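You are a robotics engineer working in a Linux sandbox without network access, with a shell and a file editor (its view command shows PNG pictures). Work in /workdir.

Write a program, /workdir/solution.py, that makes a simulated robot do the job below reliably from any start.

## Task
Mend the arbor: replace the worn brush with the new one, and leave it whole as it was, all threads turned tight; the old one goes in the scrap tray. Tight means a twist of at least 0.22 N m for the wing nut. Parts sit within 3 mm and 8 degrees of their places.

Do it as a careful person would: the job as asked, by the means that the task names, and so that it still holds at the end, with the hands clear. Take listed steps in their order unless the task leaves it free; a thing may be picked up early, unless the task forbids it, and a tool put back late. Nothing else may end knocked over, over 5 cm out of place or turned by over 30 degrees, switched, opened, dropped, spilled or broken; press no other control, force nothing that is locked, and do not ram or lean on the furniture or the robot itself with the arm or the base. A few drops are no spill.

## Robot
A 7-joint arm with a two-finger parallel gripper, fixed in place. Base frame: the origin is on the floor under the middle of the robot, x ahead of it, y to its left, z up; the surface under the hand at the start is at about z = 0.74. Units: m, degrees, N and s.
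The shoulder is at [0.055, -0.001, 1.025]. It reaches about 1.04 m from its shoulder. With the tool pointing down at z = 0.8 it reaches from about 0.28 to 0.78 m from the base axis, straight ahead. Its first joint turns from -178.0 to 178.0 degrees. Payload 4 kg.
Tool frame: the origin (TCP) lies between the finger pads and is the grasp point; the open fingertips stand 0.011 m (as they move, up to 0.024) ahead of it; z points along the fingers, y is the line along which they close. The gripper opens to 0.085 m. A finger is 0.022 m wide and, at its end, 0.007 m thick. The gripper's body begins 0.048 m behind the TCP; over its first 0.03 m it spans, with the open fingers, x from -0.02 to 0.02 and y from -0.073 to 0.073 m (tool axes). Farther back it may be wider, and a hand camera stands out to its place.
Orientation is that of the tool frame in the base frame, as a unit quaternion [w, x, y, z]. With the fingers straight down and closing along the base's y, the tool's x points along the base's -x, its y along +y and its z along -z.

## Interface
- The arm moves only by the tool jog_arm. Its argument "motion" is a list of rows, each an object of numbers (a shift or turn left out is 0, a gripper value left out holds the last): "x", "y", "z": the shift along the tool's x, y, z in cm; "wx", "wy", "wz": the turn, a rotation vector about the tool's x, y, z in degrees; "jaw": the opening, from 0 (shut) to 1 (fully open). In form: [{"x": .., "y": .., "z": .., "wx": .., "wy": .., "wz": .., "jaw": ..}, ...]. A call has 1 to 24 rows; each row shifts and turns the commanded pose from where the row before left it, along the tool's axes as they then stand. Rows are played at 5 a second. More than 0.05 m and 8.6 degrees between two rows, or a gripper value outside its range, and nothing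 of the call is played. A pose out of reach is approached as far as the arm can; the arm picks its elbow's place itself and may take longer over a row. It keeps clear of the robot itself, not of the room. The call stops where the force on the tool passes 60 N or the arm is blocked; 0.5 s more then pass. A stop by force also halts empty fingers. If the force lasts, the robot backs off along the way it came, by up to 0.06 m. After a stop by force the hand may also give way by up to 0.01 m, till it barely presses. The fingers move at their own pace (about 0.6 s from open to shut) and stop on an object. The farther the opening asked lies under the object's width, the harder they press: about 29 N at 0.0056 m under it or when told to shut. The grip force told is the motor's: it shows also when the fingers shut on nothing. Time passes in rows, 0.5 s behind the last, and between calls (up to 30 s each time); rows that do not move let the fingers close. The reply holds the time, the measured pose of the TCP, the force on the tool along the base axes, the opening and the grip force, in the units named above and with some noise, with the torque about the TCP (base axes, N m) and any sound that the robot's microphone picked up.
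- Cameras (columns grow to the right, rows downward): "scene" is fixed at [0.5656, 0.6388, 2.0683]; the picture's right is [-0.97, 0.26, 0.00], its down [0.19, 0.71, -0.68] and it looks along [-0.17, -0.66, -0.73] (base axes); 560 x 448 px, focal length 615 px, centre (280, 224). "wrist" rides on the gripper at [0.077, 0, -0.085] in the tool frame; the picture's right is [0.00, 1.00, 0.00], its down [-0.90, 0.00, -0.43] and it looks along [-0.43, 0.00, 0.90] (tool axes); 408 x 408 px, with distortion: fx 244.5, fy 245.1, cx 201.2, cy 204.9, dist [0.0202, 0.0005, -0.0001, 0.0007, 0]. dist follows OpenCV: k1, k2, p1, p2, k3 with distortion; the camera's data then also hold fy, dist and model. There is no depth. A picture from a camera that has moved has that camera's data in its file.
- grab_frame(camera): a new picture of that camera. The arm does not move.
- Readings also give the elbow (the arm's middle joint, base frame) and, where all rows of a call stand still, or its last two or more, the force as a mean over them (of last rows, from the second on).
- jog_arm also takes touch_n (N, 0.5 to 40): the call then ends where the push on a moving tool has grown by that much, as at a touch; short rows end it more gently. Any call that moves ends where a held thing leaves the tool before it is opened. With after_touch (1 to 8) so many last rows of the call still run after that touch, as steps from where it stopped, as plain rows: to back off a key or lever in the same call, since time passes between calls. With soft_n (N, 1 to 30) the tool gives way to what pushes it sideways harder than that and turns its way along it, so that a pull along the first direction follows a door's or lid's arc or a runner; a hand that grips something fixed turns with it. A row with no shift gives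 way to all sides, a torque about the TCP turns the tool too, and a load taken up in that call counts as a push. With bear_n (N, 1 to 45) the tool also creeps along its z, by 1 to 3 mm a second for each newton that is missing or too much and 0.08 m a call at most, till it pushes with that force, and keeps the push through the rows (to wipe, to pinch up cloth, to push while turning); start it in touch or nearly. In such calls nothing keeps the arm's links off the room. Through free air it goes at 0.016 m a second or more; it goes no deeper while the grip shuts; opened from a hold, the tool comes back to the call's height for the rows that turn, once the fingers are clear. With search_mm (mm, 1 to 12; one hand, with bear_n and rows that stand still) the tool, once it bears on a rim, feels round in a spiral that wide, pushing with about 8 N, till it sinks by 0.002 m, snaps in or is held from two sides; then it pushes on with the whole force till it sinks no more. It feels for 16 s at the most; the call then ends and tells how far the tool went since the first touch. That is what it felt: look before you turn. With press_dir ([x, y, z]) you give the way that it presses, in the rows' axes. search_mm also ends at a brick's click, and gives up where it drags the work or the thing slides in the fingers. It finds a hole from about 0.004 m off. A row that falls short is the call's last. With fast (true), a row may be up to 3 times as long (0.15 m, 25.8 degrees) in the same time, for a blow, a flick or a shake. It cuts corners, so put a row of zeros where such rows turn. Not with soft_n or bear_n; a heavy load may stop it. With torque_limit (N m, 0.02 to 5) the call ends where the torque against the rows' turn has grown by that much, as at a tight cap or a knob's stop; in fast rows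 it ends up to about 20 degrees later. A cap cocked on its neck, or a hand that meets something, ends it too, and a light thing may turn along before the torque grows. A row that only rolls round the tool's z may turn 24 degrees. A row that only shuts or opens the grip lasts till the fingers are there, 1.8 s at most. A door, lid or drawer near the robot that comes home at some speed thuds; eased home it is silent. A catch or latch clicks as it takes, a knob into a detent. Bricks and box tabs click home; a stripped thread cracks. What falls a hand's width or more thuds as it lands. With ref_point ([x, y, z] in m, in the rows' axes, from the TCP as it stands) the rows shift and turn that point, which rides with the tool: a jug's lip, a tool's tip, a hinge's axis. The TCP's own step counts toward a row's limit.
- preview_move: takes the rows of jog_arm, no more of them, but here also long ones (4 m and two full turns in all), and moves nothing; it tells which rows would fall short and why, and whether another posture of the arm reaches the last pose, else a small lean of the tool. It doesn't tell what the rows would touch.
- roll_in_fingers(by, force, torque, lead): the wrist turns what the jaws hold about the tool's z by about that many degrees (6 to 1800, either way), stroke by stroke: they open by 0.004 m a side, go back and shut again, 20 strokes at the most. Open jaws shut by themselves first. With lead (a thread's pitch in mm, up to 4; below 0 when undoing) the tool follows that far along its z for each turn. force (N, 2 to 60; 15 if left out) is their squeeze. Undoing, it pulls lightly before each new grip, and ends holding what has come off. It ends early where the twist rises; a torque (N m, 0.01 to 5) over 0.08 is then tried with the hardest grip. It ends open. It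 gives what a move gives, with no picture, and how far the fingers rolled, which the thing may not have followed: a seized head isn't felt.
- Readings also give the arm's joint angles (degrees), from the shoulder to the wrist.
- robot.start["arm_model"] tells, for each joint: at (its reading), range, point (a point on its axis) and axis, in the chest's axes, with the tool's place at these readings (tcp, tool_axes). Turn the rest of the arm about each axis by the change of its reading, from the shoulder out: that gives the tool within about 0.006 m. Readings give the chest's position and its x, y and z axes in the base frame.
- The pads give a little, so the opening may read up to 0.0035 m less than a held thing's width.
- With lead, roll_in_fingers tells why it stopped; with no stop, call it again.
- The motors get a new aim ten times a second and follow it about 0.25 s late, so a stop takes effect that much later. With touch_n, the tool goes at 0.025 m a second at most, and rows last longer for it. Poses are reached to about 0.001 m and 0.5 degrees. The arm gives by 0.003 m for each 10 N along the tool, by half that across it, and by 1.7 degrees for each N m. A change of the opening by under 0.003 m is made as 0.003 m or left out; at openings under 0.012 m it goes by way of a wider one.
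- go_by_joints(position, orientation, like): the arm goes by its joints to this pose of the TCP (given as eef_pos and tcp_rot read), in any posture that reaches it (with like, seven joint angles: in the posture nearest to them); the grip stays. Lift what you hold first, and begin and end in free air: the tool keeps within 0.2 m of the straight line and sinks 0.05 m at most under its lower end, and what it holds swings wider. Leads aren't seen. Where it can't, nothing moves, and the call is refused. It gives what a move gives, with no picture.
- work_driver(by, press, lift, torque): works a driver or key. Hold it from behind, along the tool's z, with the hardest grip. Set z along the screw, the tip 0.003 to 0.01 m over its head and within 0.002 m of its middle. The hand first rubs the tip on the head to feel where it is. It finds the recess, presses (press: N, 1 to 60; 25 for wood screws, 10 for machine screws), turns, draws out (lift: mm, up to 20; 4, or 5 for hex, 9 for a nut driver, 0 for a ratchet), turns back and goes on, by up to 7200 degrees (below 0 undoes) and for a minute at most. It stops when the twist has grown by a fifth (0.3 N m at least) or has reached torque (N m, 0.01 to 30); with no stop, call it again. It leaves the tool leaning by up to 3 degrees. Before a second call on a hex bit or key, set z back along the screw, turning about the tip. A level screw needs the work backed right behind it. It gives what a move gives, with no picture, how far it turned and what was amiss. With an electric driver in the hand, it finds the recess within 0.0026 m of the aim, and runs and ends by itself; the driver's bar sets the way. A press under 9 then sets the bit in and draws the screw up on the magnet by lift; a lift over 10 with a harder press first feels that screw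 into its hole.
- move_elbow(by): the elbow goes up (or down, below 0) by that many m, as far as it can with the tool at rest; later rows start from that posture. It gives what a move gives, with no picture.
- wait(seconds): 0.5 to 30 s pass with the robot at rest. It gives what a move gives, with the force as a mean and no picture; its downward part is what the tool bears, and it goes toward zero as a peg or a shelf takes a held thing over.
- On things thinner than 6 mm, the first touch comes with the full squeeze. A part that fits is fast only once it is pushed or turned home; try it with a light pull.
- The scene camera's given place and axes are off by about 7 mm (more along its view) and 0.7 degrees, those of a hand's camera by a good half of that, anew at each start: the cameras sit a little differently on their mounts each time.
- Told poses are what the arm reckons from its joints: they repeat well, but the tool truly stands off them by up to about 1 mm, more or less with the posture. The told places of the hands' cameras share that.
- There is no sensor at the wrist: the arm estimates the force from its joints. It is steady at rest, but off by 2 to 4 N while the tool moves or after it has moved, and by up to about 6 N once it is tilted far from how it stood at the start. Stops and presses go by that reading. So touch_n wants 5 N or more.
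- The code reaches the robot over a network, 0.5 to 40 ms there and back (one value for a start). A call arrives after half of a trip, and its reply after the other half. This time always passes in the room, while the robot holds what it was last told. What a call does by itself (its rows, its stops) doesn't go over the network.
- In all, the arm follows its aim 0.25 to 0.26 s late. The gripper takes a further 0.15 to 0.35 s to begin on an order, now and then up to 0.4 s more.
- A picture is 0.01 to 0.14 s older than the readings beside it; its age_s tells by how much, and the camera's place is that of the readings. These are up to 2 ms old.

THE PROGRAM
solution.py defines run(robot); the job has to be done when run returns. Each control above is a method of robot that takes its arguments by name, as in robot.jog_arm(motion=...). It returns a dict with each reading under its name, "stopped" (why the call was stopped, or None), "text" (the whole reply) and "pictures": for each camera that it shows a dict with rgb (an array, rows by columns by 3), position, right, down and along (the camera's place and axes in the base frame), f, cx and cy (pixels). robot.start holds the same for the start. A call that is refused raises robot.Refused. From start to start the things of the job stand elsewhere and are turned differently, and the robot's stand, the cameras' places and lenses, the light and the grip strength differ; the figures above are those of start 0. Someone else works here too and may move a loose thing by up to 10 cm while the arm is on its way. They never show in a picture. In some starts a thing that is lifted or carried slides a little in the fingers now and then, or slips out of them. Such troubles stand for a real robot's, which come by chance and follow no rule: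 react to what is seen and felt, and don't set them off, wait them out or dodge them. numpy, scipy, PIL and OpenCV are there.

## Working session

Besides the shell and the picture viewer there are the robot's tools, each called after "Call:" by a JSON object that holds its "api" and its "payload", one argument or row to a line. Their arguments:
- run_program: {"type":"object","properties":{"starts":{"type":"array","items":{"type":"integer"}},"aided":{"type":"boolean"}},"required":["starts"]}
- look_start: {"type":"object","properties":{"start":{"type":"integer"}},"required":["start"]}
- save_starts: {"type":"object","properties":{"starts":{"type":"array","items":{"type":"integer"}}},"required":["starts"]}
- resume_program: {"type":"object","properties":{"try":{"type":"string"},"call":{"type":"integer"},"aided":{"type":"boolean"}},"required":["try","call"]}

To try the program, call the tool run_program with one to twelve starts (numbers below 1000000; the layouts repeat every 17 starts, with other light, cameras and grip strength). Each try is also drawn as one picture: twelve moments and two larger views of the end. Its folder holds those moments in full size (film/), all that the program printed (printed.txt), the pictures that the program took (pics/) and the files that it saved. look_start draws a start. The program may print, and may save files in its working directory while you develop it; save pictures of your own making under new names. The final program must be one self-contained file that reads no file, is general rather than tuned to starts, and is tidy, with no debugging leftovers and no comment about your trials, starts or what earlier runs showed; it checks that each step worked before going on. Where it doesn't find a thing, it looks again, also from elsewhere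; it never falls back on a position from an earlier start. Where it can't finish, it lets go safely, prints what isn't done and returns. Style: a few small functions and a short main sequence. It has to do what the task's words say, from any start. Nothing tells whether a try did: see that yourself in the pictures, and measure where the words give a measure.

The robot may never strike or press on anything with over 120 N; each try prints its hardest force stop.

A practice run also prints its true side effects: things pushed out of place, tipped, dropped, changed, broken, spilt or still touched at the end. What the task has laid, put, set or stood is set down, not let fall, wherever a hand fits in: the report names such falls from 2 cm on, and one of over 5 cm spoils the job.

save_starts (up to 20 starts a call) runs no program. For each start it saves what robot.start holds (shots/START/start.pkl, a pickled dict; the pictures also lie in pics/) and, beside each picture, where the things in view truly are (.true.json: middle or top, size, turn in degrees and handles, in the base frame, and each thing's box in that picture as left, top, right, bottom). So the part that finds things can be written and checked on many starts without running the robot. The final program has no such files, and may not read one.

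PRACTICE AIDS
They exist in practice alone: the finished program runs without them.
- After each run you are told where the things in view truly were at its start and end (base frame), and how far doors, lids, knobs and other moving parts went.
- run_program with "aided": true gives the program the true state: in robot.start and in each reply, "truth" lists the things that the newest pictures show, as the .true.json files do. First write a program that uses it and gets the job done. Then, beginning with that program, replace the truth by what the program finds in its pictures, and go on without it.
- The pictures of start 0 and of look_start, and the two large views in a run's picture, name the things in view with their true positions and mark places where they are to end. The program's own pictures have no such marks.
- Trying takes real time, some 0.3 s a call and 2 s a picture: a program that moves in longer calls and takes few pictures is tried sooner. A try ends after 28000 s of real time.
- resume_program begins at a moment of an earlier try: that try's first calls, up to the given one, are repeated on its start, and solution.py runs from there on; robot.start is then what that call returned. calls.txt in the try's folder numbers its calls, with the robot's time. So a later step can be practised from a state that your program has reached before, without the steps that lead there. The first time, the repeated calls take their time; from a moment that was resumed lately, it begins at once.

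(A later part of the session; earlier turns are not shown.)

View /workdir/ov_scene0.png

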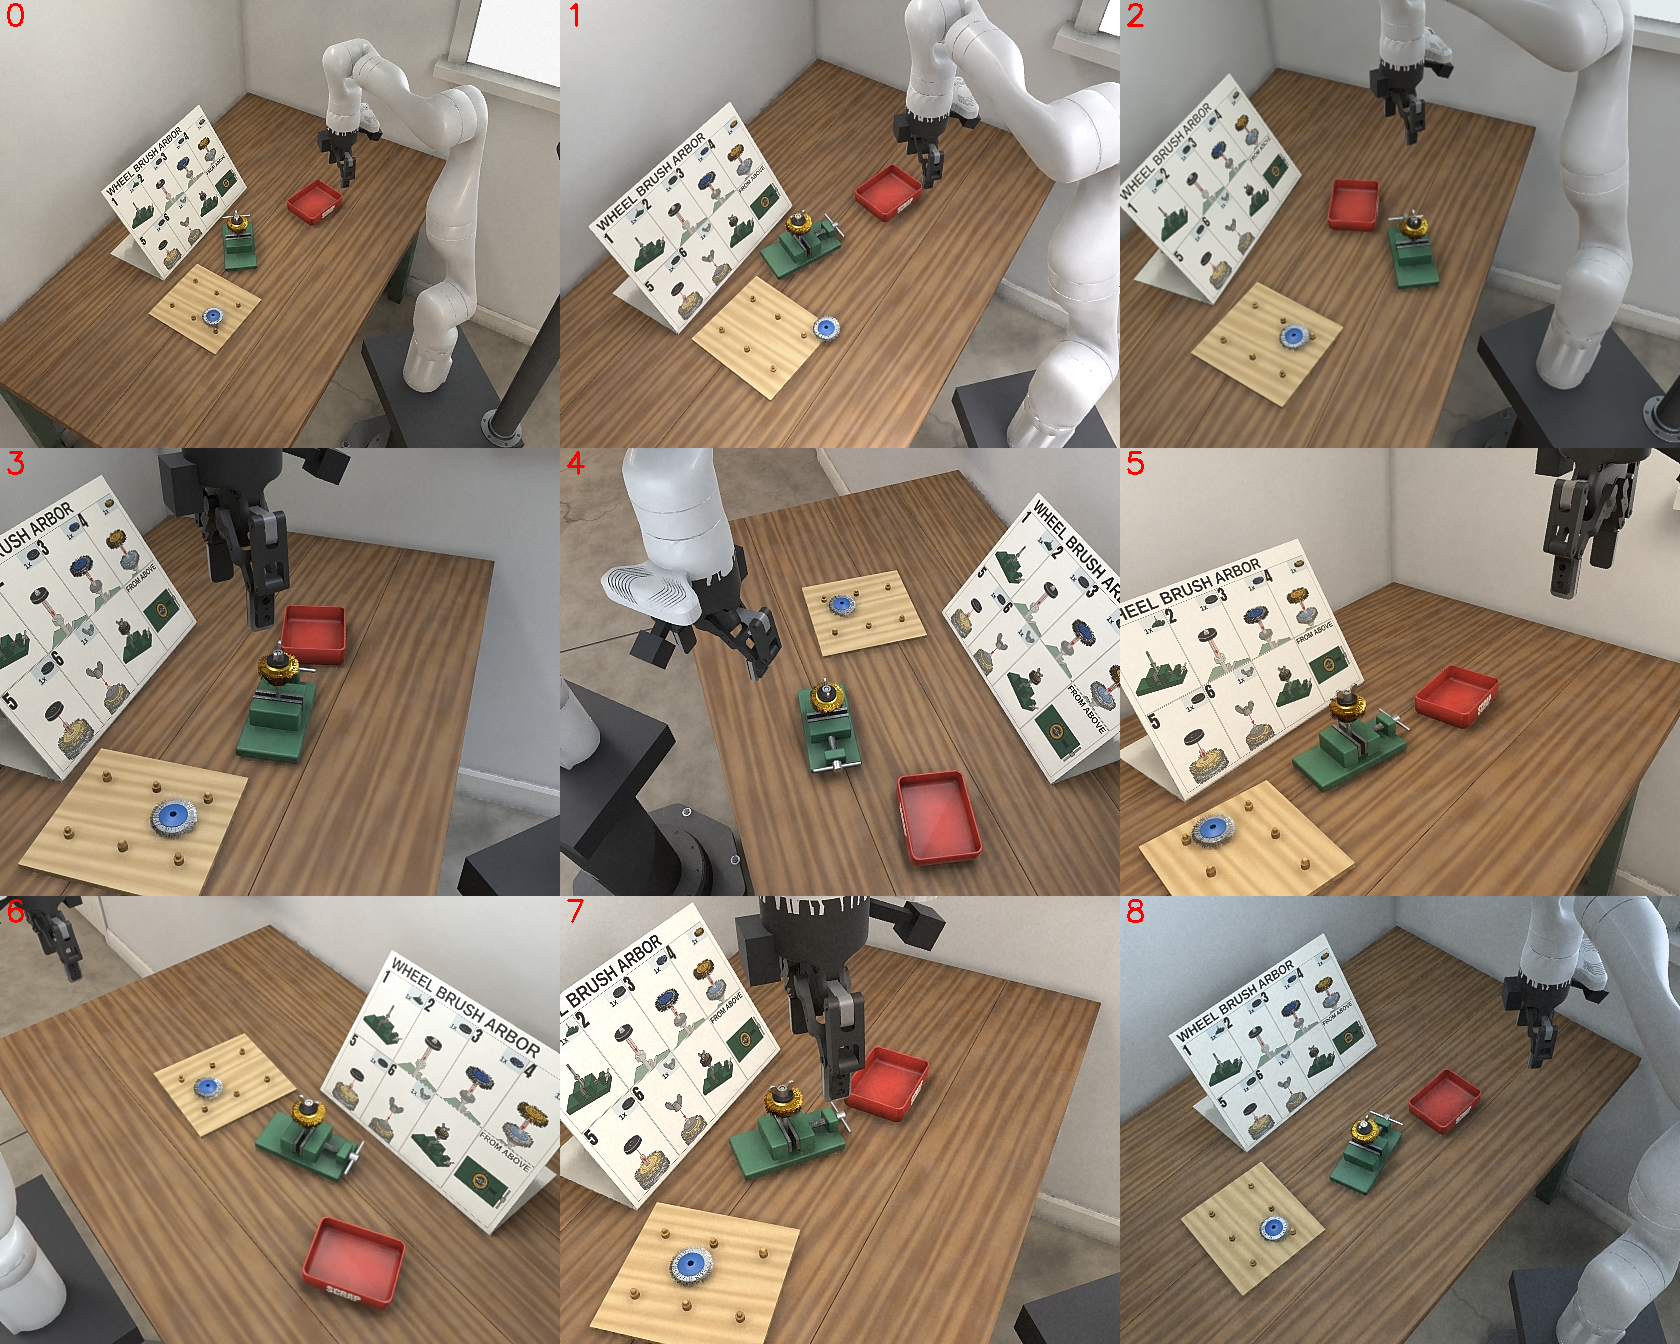

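View /workdir/ov_scene1.png

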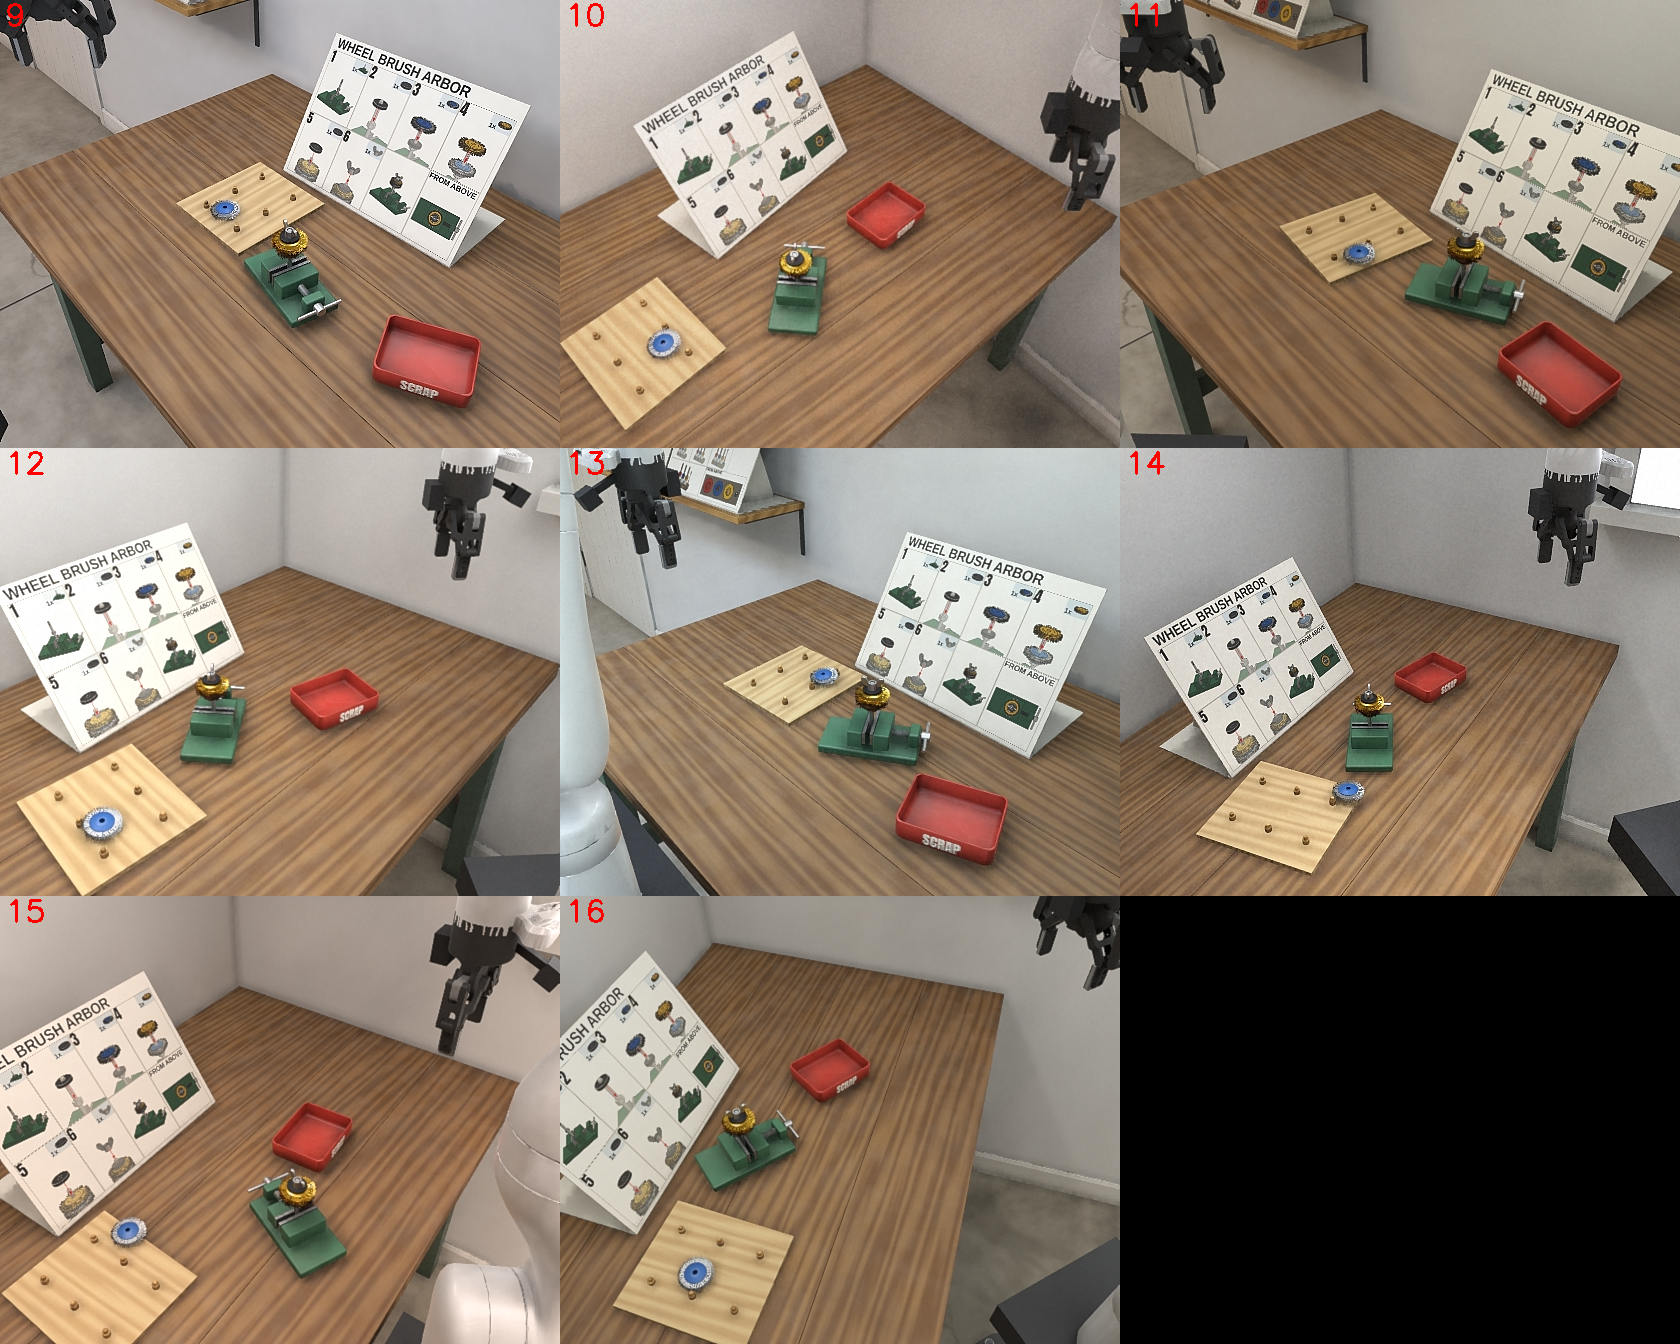

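View /workdir/ov_wrist0.png

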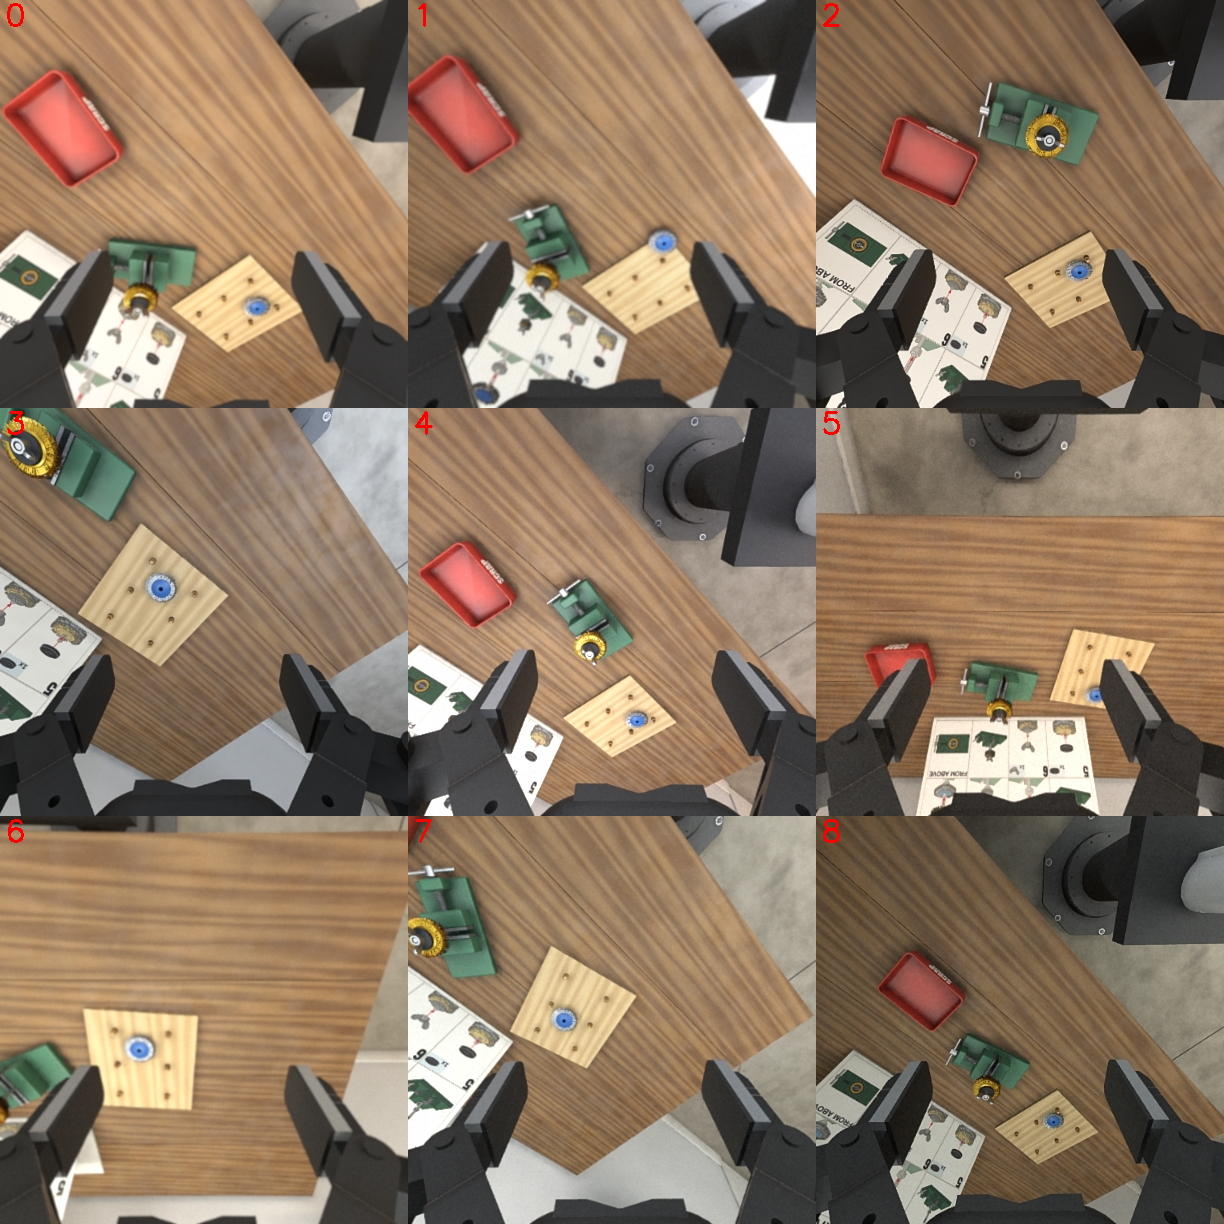

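View /workdir/ov_wrist1.png

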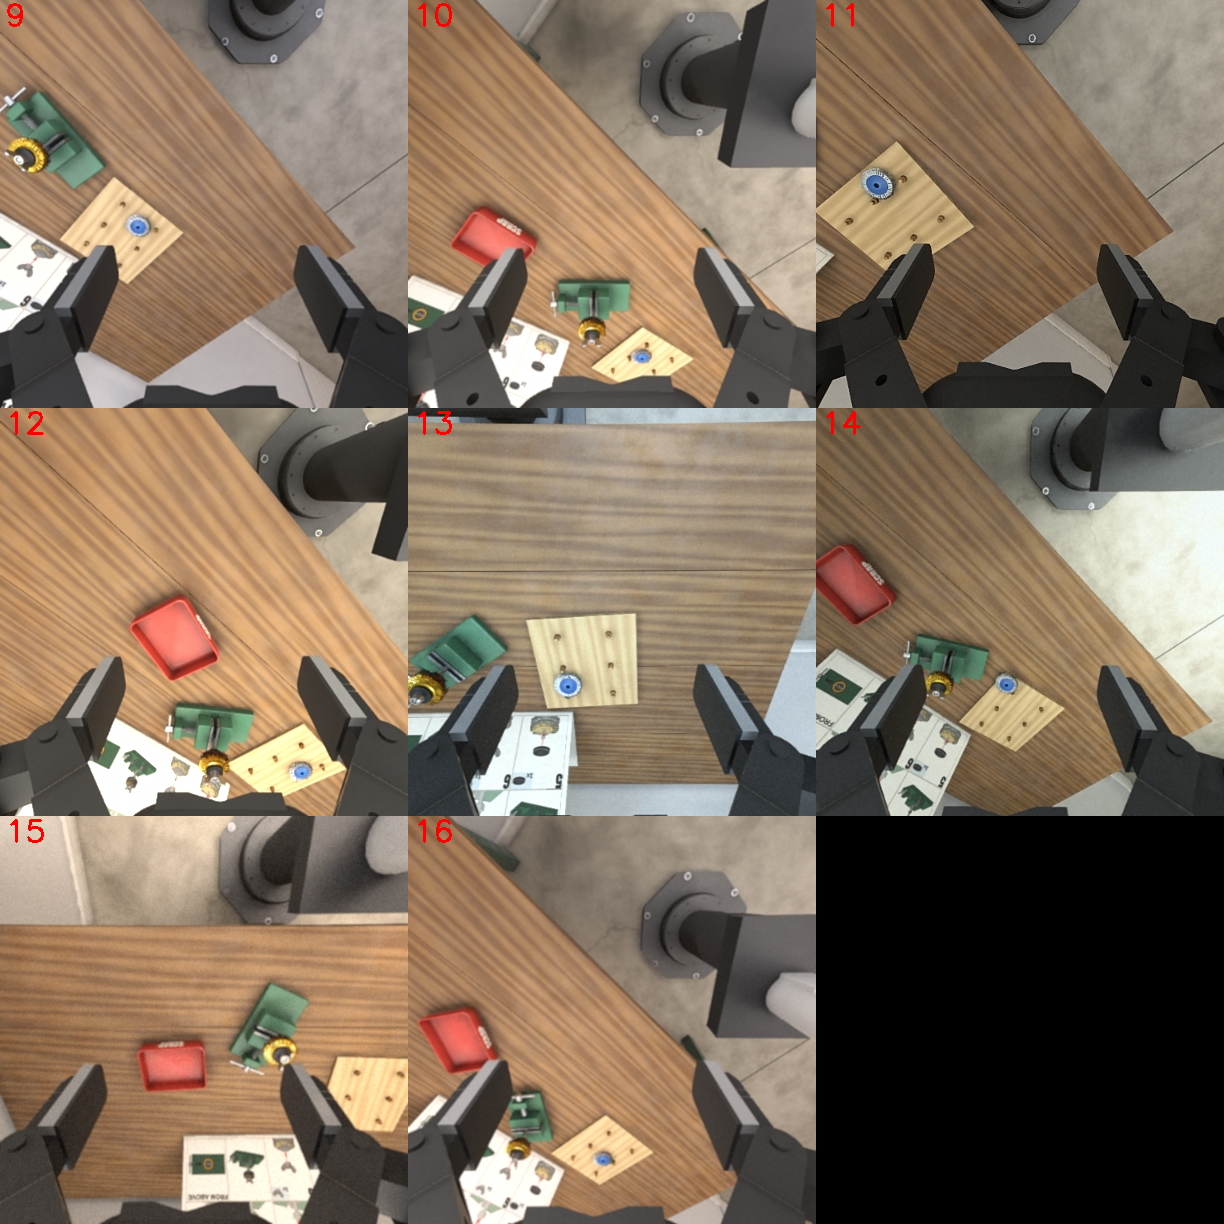

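```bash
mkdir -p /workdir/dev; cd /workdir; cat > dev/base.py <<'E'
import pickle
import numpy as np, cv2
from scipy.spatial.transform import Rotation as Rot

def pose(r):
    w,x,y,z=r['tcp_rot']
    return np.array(r['eef_pos'],float), Rot.from_quat([x,y,z,w]).as_matrix()
def down(yaw,tilt=0):
    R=Rot.from_euler('z',yaw,degrees=True).as_matrix()@np.diag([-1.,1,-1])
    return R@Rot.from_euler('y',tilt,degrees=True).as_matrix()
class A:
    def __init__(s,robot):
        s.robot=robot; s.r=robot.start; s.n=0; s.log=[]
    def rows(s,p,R,step=0.04,turn=8.0,jaw=None):
        p0,R0=pose(s.r)
        rv=Rot.from_matrix(R0.T@R).as_rotvec()
        n=int(max(1,np.ceil(np.linalg.norm(p-p0)/step),np.ceil(np.degrees(np.linalg.norm(rv))/turn)))
        out=[]
        for i in range(n):
            Ri=R0@Rot.from_rotvec(rv*i/n).as_matrix()
            d=Ri.T@(p-p0)/n*100; w=np.degrees(rv)/n
            row=dict(x=d[0],y=d[1],z=d[2],wx=w[0],wy=w[1],wz=w[2])
            if jaw is not None: row['jaw']=jaw
            out.append({k:float(v) for k,v in row.items()})
        return out
    def jog(s,rows,**k):
        for i in range(0,len(rows),24):
            s.r=s.robot.jog_arm(motion=rows[i:i+24],**k)
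            if s.r['stopped']: break
        s.show()
        return s.r
    def show(s):
        r=s.r
        print(r['time_s'],r['eef_pos'],r['tcp_rot'],'F',r['force'],'T',r['wrist_torque'],'w',r['gripper_width'],r['grasp_force'],r['joint angles'],r['stopped'])
    def go(s,p,R,step=0.04,turn=8.0,jaw=None,**k):
        return s.jog(s.rows(np.array(p,float),R,step,turn,jaw),**k)
    def pic(s,cam='wrist',tag=''):
        s.r=s.robot.grab_frame(camera=cam)
        pickle.dump(dict(s.r),open(f'f{s.n:03d}_{tag}.pkl','wb')); s.n+=1
        return s.r['pictures'][cam]
def truth(r,name):
    for t in r['truth']:
        if t['name']==name and 'centre' in t: return t
E
cat > dev/ex1.py <<'E'
def run(robot):
    a=A(robot)
    print(robot.start.keys()); print(robot.start['truth'])
    c=np.array(truth(robot.start,'wing nut')['centre'])
    yaw0=-60
    a.go(c+[0,0,.15],down(yaw0)); print(a.r['text']); print(a.r.keys(), a.r['pictures'].keys())
    a.pic(); print(a.r['text'])
    a.go(c+[0,0,.06],down(yaw0)); a.pic()
    a.go(c+[0,0,.035],down(yaw0)); a.pic()
    a.go(c+[0,0,.035],down(yaw0+45)); a.pic()
    a.go(c+[0,0,.035],down(yaw0+90)); a.pic()
    a.go(c+[0,0,.06],down(yaw0)); 
    for tilt in (20,40):
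        R=down(yaw0,tilt)
        a.go(c-R[:,2]*0.05+[0,0,-0.01],R); a.pic()
    R=down(yaw0,30)
    a.go(c+[0,0,.1],R); a.pic()
    a.go(c+[0,0,.15],down(yaw0))
    b=np.array(truth(robot.start,'new brush')['centre'])
    a.go(b+[0,0,.25],down(yaw0))
    a.go(b+[0,0,.1],down(yaw0)); a.pic()
    a.go(b+[0,0,.05],down(yaw0)); a.pic()
    R=down(yaw0,30)
    a.go(b+[0,0,.05]-R[:,2]*.02,R); a.pic()
    a.go(b+[0,0,.25],down(yaw0))
    a.go([.33,-.52,1.0],down(-50,40));a.pic()
    a.go([.45,-.42,1.0],down(-50,40));a.pic()
E
cat dev/base.py dev/ex1.py > solution.py
```

```text
(no output)
```

Call:
{"api": "run_program", "payload": {
  "starts": [2],
  "aided": true
}}

```text
start 2: the program crashed; ended at 2 s after 2 calls; force stops 0; side effects: none; picture: runs/003_start2/film.png
truly, at the start (base frame, m): arbor vise middle [0.198, -0.373, 0.804], turned -106.0 degrees; new brush middle [0.505, -0.269, 0.755], turned 93.0 degrees; brass brush middle [0.2, -0.365, 0.846], turned -106.0 degrees; clamp washer middle [0.2, -0.365, 0.855], turned -106.0 degrees; wing nut middle [0.2, -0.365, 0.868], turned -106.0 degrees; worn brush middle [0.2, -0.365, 0.834], turned -106.0 degrees; scrap tray top [0.26, -0.555, 0.744], turned -118.0 degrees; scrap tray middle [0.26, -0.555, 0.757], turned -118.0 degrees
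truly, at the end (base frame, m): arbor vise middle [0.198, -0.373, 0.804], turned -106.0 degrees; new brush middle [0.505, -0.269, 0.755], turned 93.0 degrees; brass brush middle [0.2, -0.365, 0.846], turned -106.0 degrees; clamp washer middle [0.2, -0.365, 0.855], turned -106.0 degrees; wing nut middle [0.2, -0.365, 0.868], turned -106.0 degrees; worn brush middle [0.2, -0.365, 0.834], turned -106.0 degrees; scrap tray top [0.26, -0.555, 0.744], turned -118.0 degrees; scrap tray middle [0.26, -0.555, 0.757], turned -118.0 degrees
w brush', 'centre': [0.505, -0.269, 0.755], 'size': [0.058, 0.058, 0.012], 'yaw': 93.0, 'tilt': 0, 'foot_top_z': [0.749, 0.761]}, {'name': 'brass brush', 'centre': [0.2, -0.365, 0.846], 'size': [0.058, 0.058, 0.012], 'yaw': -106.0, 'tilt': 0, 'foot_top_z': [0.84, 0.852]}, {'name': 'clamp washer', 'centre': [0.2, -0.365, 0.855], 'size': [0.032, 0.032, 0.006], 'yaw': -106.0, 'tilt': 0, 'foot_top_z': [0.852, 0.858]}, {'name': 'wing nut', 'centre': [0.2, -0.365, 0.868], 'size': [0.039, 0.016, 0.021], 'yaw': -106.0, 'tilt': 0, 'foot_top_z': [0.858, 0.878]}, {'name': 'worn brush', 'centre': [0.2, -0.365, 0.834], 'size': [0.058, 0.058, 0.012], 'yaw': -106.0, 'tilt': 0, 'foot_top_z': [0.828, 0.84]}, {'name': 'scrap tray', 'top': [0.26, -0.555, 0.744], 'size': [0.128, 0.098], 'yaw': -118.0}, {'name': 'scrap tray', 'centre': [0.26, -0.555, 0.757], 'size': [0.14, 0.11, 0.035], 'yaw': -118.0, 'tilt': 0, 'foot_top_z': [0.74, 0.775]}]
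2.1 [0.2006, -0.3652, 1.0184] [-0.001, 0.5, 0.866, 0.002] F [-1.4, 1.4, 0.0] T [0.0, -0.17, 0.13] w 0.0851 0.1 [-43.4, 14.1, 32.8, 97.4, -8.1, 71.0, -161.9] None
time_s: 2.1
eef_pos: [0.2006, -0.3652, 1.0184]
tcp_rot: [-0.001, 0.5, 0.866, 0.002]
force: [-1.4, 1.4, 0.0]
wrist_torque: [0.0, -0.17, 0.13]
gripper_width: 0.0851
grasp_force: 0.1
joint angles: [-43.4, 14.1, 32.8, 97.4, -8.1, 71.0, -161.9]
elbow: [0.133, -0.078, 1.432]
joints allow a turn about the tool's z of: [70.0, -350.0]
chest position: [0.0, -0.0, 1.0248]
chest axes: [[1.0, 0.0, 0.0], [0.0, 1.0, 0.0], [0.0, 0.0, 1.0]]
dict_keys(['stopped', 'text', 'time_s', 'eef_pos', 'tcp_rot', 'force', 'wrist_torque', 'gripper_width', 'grasp_force', 'joint angles', 'elbow', "joints allow a turn about the tool's z of", 'chest position', 'chest axes', 'truth', 'pictures']) dict_keys([])
taken
Traceback (most recent call last):
  File "solution.py", line 51, in run
    a.go(c+[0,0,.06],down(yaw0)); a.pic()
    ~~~~^^^^^^^^^^^^^^^^^^^^^^^^
  File "solution.py", line 36, in go
    return s.jog(s.rows(np.array(p,float),R,step,turn,jaw),**k)
                 ~~~~~~^^^^^^^^^^^^^^^^^^^^^^^^^^^^^^^^^^^
  File "solution.py", line 15, in rows
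    p0,R0=pose(s.r)
          ~~~~^^^^^
  File "solution.py", line 6, in pose
    w,x,y,z=r['tcp_rot']
            ~^^^^^^^^^^^
KeyError: 'tcp_rot'
```

```bash
cd /workdir; python3 - <<'E'
s=open('dev/base.py').read()
s=s.replace("""        s.r=s.robot.grab_frame(camera=cam)
        pickle.dump(dict(s.r),open(f'f{s.n:03d}_{tag}.pkl','wb')); s.n+=1
        return s.r['pictures'][cam]""","""        g=s.robot.grab_frame(camera=cam); s.g=g
        pickle.dump({**s.r,**g},open(f'f{s.n:03d}_{tag}.pkl','wb')); s.n+=1
        return g['pictures'][cam]""")
open('dev/base.py','w').write(s)
s=open('dev/ex1.py').read()
s=s.replace("    print(robot.start.keys()); print(robot.start['truth'])\n","").replace("; print(a.r['text']); print(a.r.keys(), a.r['pictures'].keys())","").replace("print(a.r['text'])","print(a.g.keys())").replace("yaw0=-60","yaw0=-75")
open('dev/ex1.py','w').write(s)
E
cat dev/base.py dev/ex1.py > solution.py
```

```text
(no output)
```

Call:
{"api": "run_program", "payload": {
  "starts": [2],
  "aided": true
}}

```text
start 2: the program ran to its end; ended at 28 s after 30 calls; force stops 0; side effects: none; picture: runs/004_start2/film.png
truly, at the start (base frame, m): arbor vise middle [0.198, -0.373, 0.804], turned -106.0 degrees; new brush middle [0.505, -0.269, 0.755], turned 93.0 degrees; brass brush middle [0.2, -0.365, 0.846], turned -106.0 degrees; clamp washer middle [0.2, -0.365, 0.855], turned -106.0 degrees; wing nut middle [0.2, -0.365, 0.868], turned -106.0 degrees; worn brush middle [0.2, -0.365, 0.834], turned -106.0 degrees; scrap tray top [0.26, -0.555, 0.744], turned -118.0 degrees; scrap tray middle [0.26, -0.555, 0.757], turned -118.0 degrees
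truly, at the end (base frame, m): arbor vise middle [0.198, -0.373, 0.804], turned -106.0 degrees; new brush middle [0.505, -0.269, 0.755], turned 93.0 degrees; brass brush middle [0.2, -0.365, 0.846], turned -106.0 degrees; clamp washer middle [0.2, -0.365, 0.855], turned -106.0 degrees; wing nut middle [0.2, -0.365, 0.868], turned -106.0 degrees; worn brush middle [0.2, -0.365, 0.834], turned -106.0 degrees; scrap tray top [0.26, -0.555, 0.744], turned -118.0 degrees; peg board middle [0.552, -0.288, 0.752], turned -145.0 degrees; leaflet middle [0.552, -0.636, 0.873], turned -134.0 degrees; scrap tray middle [0.26, -0.555, 0.757], turned -118.0 degrees
, -0.3643, 0.9029] [-0.001, 0.609, 0.793, 0.001] F [-1.0, -1.5, 2.2] T [0.36, -0.3, 0.0] w 0.0851 0.1 [-42.3, 23.5, 36.3, 110.5, -17.5, 51.7, -167.7] None
6.3 [0.2004, -0.3659, 0.9034] [0.0, 0.258, 0.966, -0.002] F [-1.9, -0.2, 0.0] T [0.12, -0.31, -0.02] w 0.0851 0.1 [-50.9, 21.9, 24.2, 110.1, -11.4, 50.1, -129.0] None
8.1 [0.2003, -0.3647, 0.9032] [0.001, -0.131, 0.991, -0.001] F [-0.4, 1.2, 0.3] T [0.04, -0.14, 0.11] w 0.0851 0.0 [-58.2, 21.2, 14.5, 109.9, -6.9, 49.6, -88.7] None
11.0 [0.2002, -0.3647, 0.9286] [0.0, 0.609, 0.793, -0.002] F [-3.3, 2.1, 0.0] T [-0.1, -0.44, -0.08] w 0.0851 0.1 [-42.4, 20.7, 35.2, 108.1, -14.1, 55.5, -171.1] None
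12.2 [0.2042, -0.3808, 0.9037] [-0.136, 0.599, 0.781, 0.108] F [-1.1, 2.7, 2.3] T [-0.34, -0.1, 0.14] w 0.0851 0.1 [-51.4, 38.6, 32.5, 87.5, -18.0, 80.0, -167.2] None
13.3 [0.2081, -0.3967, 0.8972] [-0.272, 0.573, 0.746, 0.206] F [-3.2, 2.6, 2.6] T [-0.45, -0.46, -0.21] w 0.0851 0.1 [-58.0, 55.8, 30.1, 63.2, -18.4, 106.4, -168.5] None
14.6 [0.2006, -0.3648, 0.9676] [-0.206, 0.588, 0.766, 0.159] F [-3.8, 0.7, 0.4] T [0.12, -0.62, -0.31] w 0.0851 0.1 [-53.4, 39.7, 32.0, 76.4, -15.3, 99.4, -169.0] None
15.9 [0.1997, -0.3654, 1.0178] [0.0, 0.609, 0.793, 0.003] F [-2.3, 0.1, 2.4] T [0.03, -0.35, 0.08] w 0.0851 0.1 [-40.8, 14.6, 36.7, 97.6, -9.5, 71.2, -175.4] None
19.3 [0.5036, -0.2692, 1.0046] [0.002, 0.608, 0.794, -0.001] F [-1.0, 0.5, 1.0] T [-0.05, -0.18, -0.04] w 0.0851 0.0 [3.8, 67.3, 112.4, 74.8, -71.8, 115.9, -175.1] None
21.4 [0.5058, -0.2688, 0.8543] [-0.001, 0.608, 0.794, -0.001] F [-3.0, 0.2, 1.1] T [-0.05, -0.35, 0.09] w 0.0851 0.1 [7.5, 75.9, 98.7, 88.6, -75.8, 98.8, -171.6] None
22.3 [0.5045, -0.2682, 0.8055] [-0.001, 0.608, 0.794, -0.001] F [-2.1, 0.8, 2.3] T [-0.02, -0.37, 0.12] w 0.0851 0.0 [7.7, 80.1, 95.8, 91.3, -79.8, 95.5, -170.4] None
23.6 [0.5064, -0.2746, 0.8165] [-0.134, 0.599, 0.783, 0.104] F [-2.8, 2.6, 0.9] T [-0.22, -0.52, -0.05] w 0.0851 0.1 [-7.6, 82.7, 95.7, 70.7, -83.4, 117.2, -175.3] None
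25.3 [0.5051, -0.2691, 1.0057] [-0.001, 0.61, 0.793, 0.002] F [-2.8, -1.2, 2.5] T [0.41, -0.36, -0.01] w 0.0851 0.1 [3.2, 67.8, 113.0, 74.1, -72.8, 117.1, -175.5] None
27.4 [0.4115, -0.4018, 1.0017] [-0.168, 0.506, 0.843, 0.077] F [-2.4, 2.3, 1.3] T [-0.23, -0.34, 0.12] w 0.0851 0.1 [-35.9, 55.8, 51.3, 38.6, -36.5, 117.6, -175.5] None
28.1 [0.4116, -0.4014, 1.0005] [-0.168, 0.502, 0.845, 0.076] F [-2.0, 0.3, 1.3] T [0.09, -0.27, 0.06] w 0.0851 0.0 [-35.8, 55.8, 51.3, 38.7, -36.4, 117.4, -174.9] None
```

```bash
cd /workdir; ls runs/004_start2 runs/004_start2/pics; cat runs/004_start2/calls.txt | cut -c1-200 | head; cat > dev/mont.py <<'E'
import sys,glob,cv2,numpy as np
def mont(ims,cols,out):
    ims=list(ims)
    while len(ims)%cols: ims.append(ims[0]*0)
    cv2.imwrite(out,np.vstack([np.hstack(ims[i:i+cols]) for i in range(0,len(ims),cols)]))
if __name__=='__main__':
    d=sys.argv[1]; cols=int(sys.argv[2]); sc=float(sys.argv[3])
    fs=sorted(glob.glob(d+'/pics/*wrist.png'))
    if len(sys.argv)>4: fs=fs[int(sys.argv[4]):int(sys.argv[5])]
    ims=[]
    for f in fs:
        a=cv2.resize(cv2.imread(f),None,fx=sc,fy=sc,interpolation=cv2.INTER_CUBIC); cv2.putText(a,f.split('/')[-1][:3],(5,20),0,.7,(0,0,255),2); ims.append(a)
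    mont(ims,cols,'m.png')
E
python3 dev/mont.py runs/004_start2 4 1
```

```text
runs/004_start2:
calls.txt
f000_.pkl
f001_.pkl
f002_.pkl
f003_.pkl
f004_.pkl
f005_.pkl
f006_.pkl
f007_.pkl
f008_.pkl
f009_.pkl
f010_.pkl
f011_.pkl
f012_.pkl
film
film.png
pics
printed.txt
solution.py

runs/004_start2/pics:
000_scene.json
000_scene.png
000_wrist.json
000_wrist.png
002_wrist.json
002_wrist.png
004_wrist.json
004_wrist.png
006_wrist.json
006_wrist.png
009_wrist.json
009_wrist.png
011_wrist.json
011_wrist.png
015_wrist.json
015_wrist.png
017_wrist.json
017_wrist.png
019_wrist.json
019_wrist.png
024_wrist.json
024_wrist.png
026_wrist.json
026_wrist.png
028_wrist.json
028_wrist.png
032_wrist.json
032_wrist.png
034_wrist.json
034_wrist.png
1 2.7 s jog_arm
2 2.7 s grab_frame
3 3.8 s jog_arm
4 3.8 s grab_frame
5 4.6 s jog_arm
6 4.6 s grab_frame
7 6.3 s jog_arm
8 6.3 s grab_frame
9 8.1 s jog_arm
10 8.1 s grab_frame
```

View /workdir/m.png

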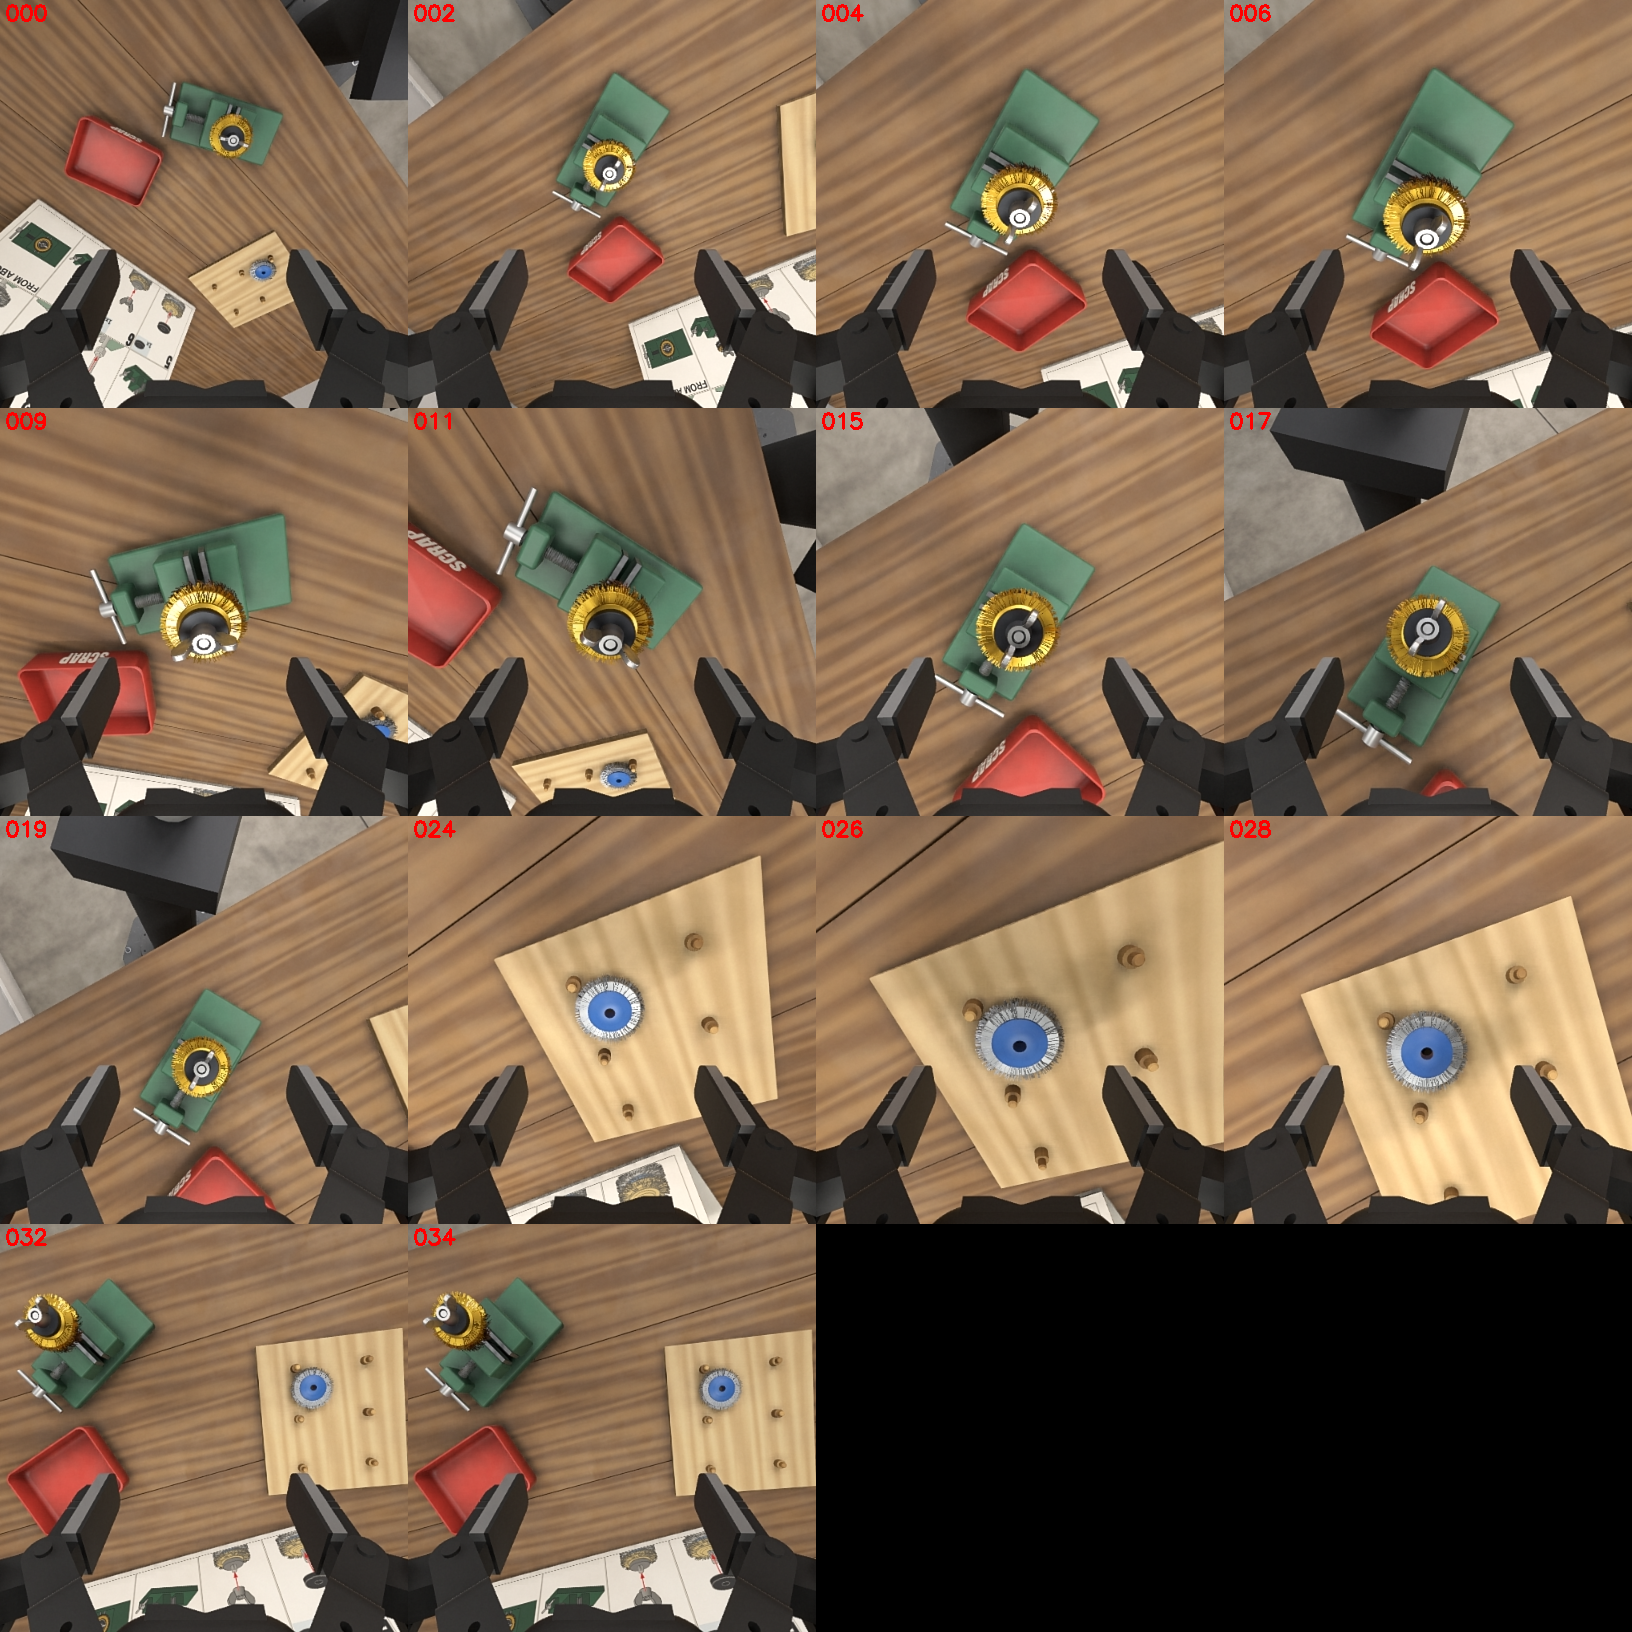

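```bash
cd /workdir; cat > dev/ex2.py <<'E'
def run(robot):
    a=A(robot)
    c=np.array(truth(robot.start,'wing nut')['centre'])
    a.go(c+[0,0,.15],down(-16))
    for tilt,d,z in ((-25,.05,-.01),(-45,.04,-.01),(-55,.025,0.0)):
        R=down(-16,tilt)
        a.go(c-R[:,2]*d+[0,0,z],R); a.pic()
    a.go(c+[0,0,.15],down(-16))
    L=np.array([0.552,-0.636,0.873]); n=np.array([np.cos(np.radians(-44)),np.sin(np.radians(-44)),0]); t=np.array([-n[1],n[0],0])
    R=down(-44,-30)
    for k in (-.1,0,.1):
      for z in (0,):
        a.go(L-n*.14+t*k+[0,0,.09+z],R); a.pic()
    print(a.g['truth'])
    a.go(L-n*.2+t*k+[0,0,.15],down(-30))
    b=np.array([0.552,-0.288,0.752])
    a.go(b+[0,0,.2],down(-10))
    R=down(-10,-35)
    a.go(b+[0,0,.05]+[-.02,0,0],R); a.pic()
    print(a.g['truth'])
E
cat dev/base.py dev/ex2.py > solution.py; grep -ho '{"name": "\(leaflet\|peg board\)[^}]*}' shots/*/pics/*.true.json | cut -c1-160
```

```text
{"name": "peg board", "centre": [0.604, -0.235, 0.752], "size": [0.2, 0.22, 0.024], "yaw": -144.0, "tilt": 0, "foot_top_z": [0.74, 0.764], "box": [159, 193, 313
{"name": "peg board", "centre": [0.604, -0.235, 0.752], "size": [0.2, 0.22, 0.024], "yaw": -144.0, "tilt": 0, "foot_top_z": [0.74, 0.764], "box": [-3, 140, 159,
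{"name": "peg board", "centre": [0.573, 0.263, 0.752], "size": [0.2, 0.22, 0.024], "yaw": -86.0, "tilt": 0, "foot_top_z": [0.74, 0.764], "box": [163, 197, 307, 
{"name": "peg board", "centre": [0.573, 0.263, 0.752], "size": [0.2, 0.22, 0.024], "yaw": -86.0, "tilt": 0, "foot_top_z": [0.74, 0.764], "box": [118, 203, 230, 
{"name": "peg board", "centre": [0.496, -0.349, 0.752], "size": [0.2, 0.22, 0.024], "yaw": -131.0, "tilt": 0, "foot_top_z": [0.74, 0.764], "box": [18, 300, 249,
{"name": "peg board", "centre": [0.496, -0.349, 0.752], "size": [0.2, 0.22, 0.024], "yaw": -131.0, "tilt": 0, "foot_top_z": [0.74, 0.764], "box": [77, 115, 228,
{"name": "peg board", "centre": [0.547, 0.2, 0.752], "size": [0.2, 0.22, 0.024], "yaw": -94.0, "tilt": 0, "foot_top_z": [0.74, 0.764], "box": [154, 137, 297, 24
{"name": "peg board", "centre": [0.547, 0.2, 0.752], "size": [0.2, 0.22, 0.024], "yaw": -94.0, "tilt": 0, "foot_top_z": [0.74, 0.764], "box": [83, 191, 198, 294
{"name": "peg board", "centre": [0.552, -0.304, 0.752], "size": [0.2, 0.22, 0.024], "yaw": -122.0, "tilt": 0, "foot_top_z": [0.74, 0.764], "box": [29, 306, 241,
{"name": "peg board", "centre": [0.552, -0.304, 0.752], "size": [0.2, 0.22, 0.024], "yaw": -122.0, "tilt": 0, "foot_top_z": [0.74, 0.764], "box": [102, 129, 228
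```

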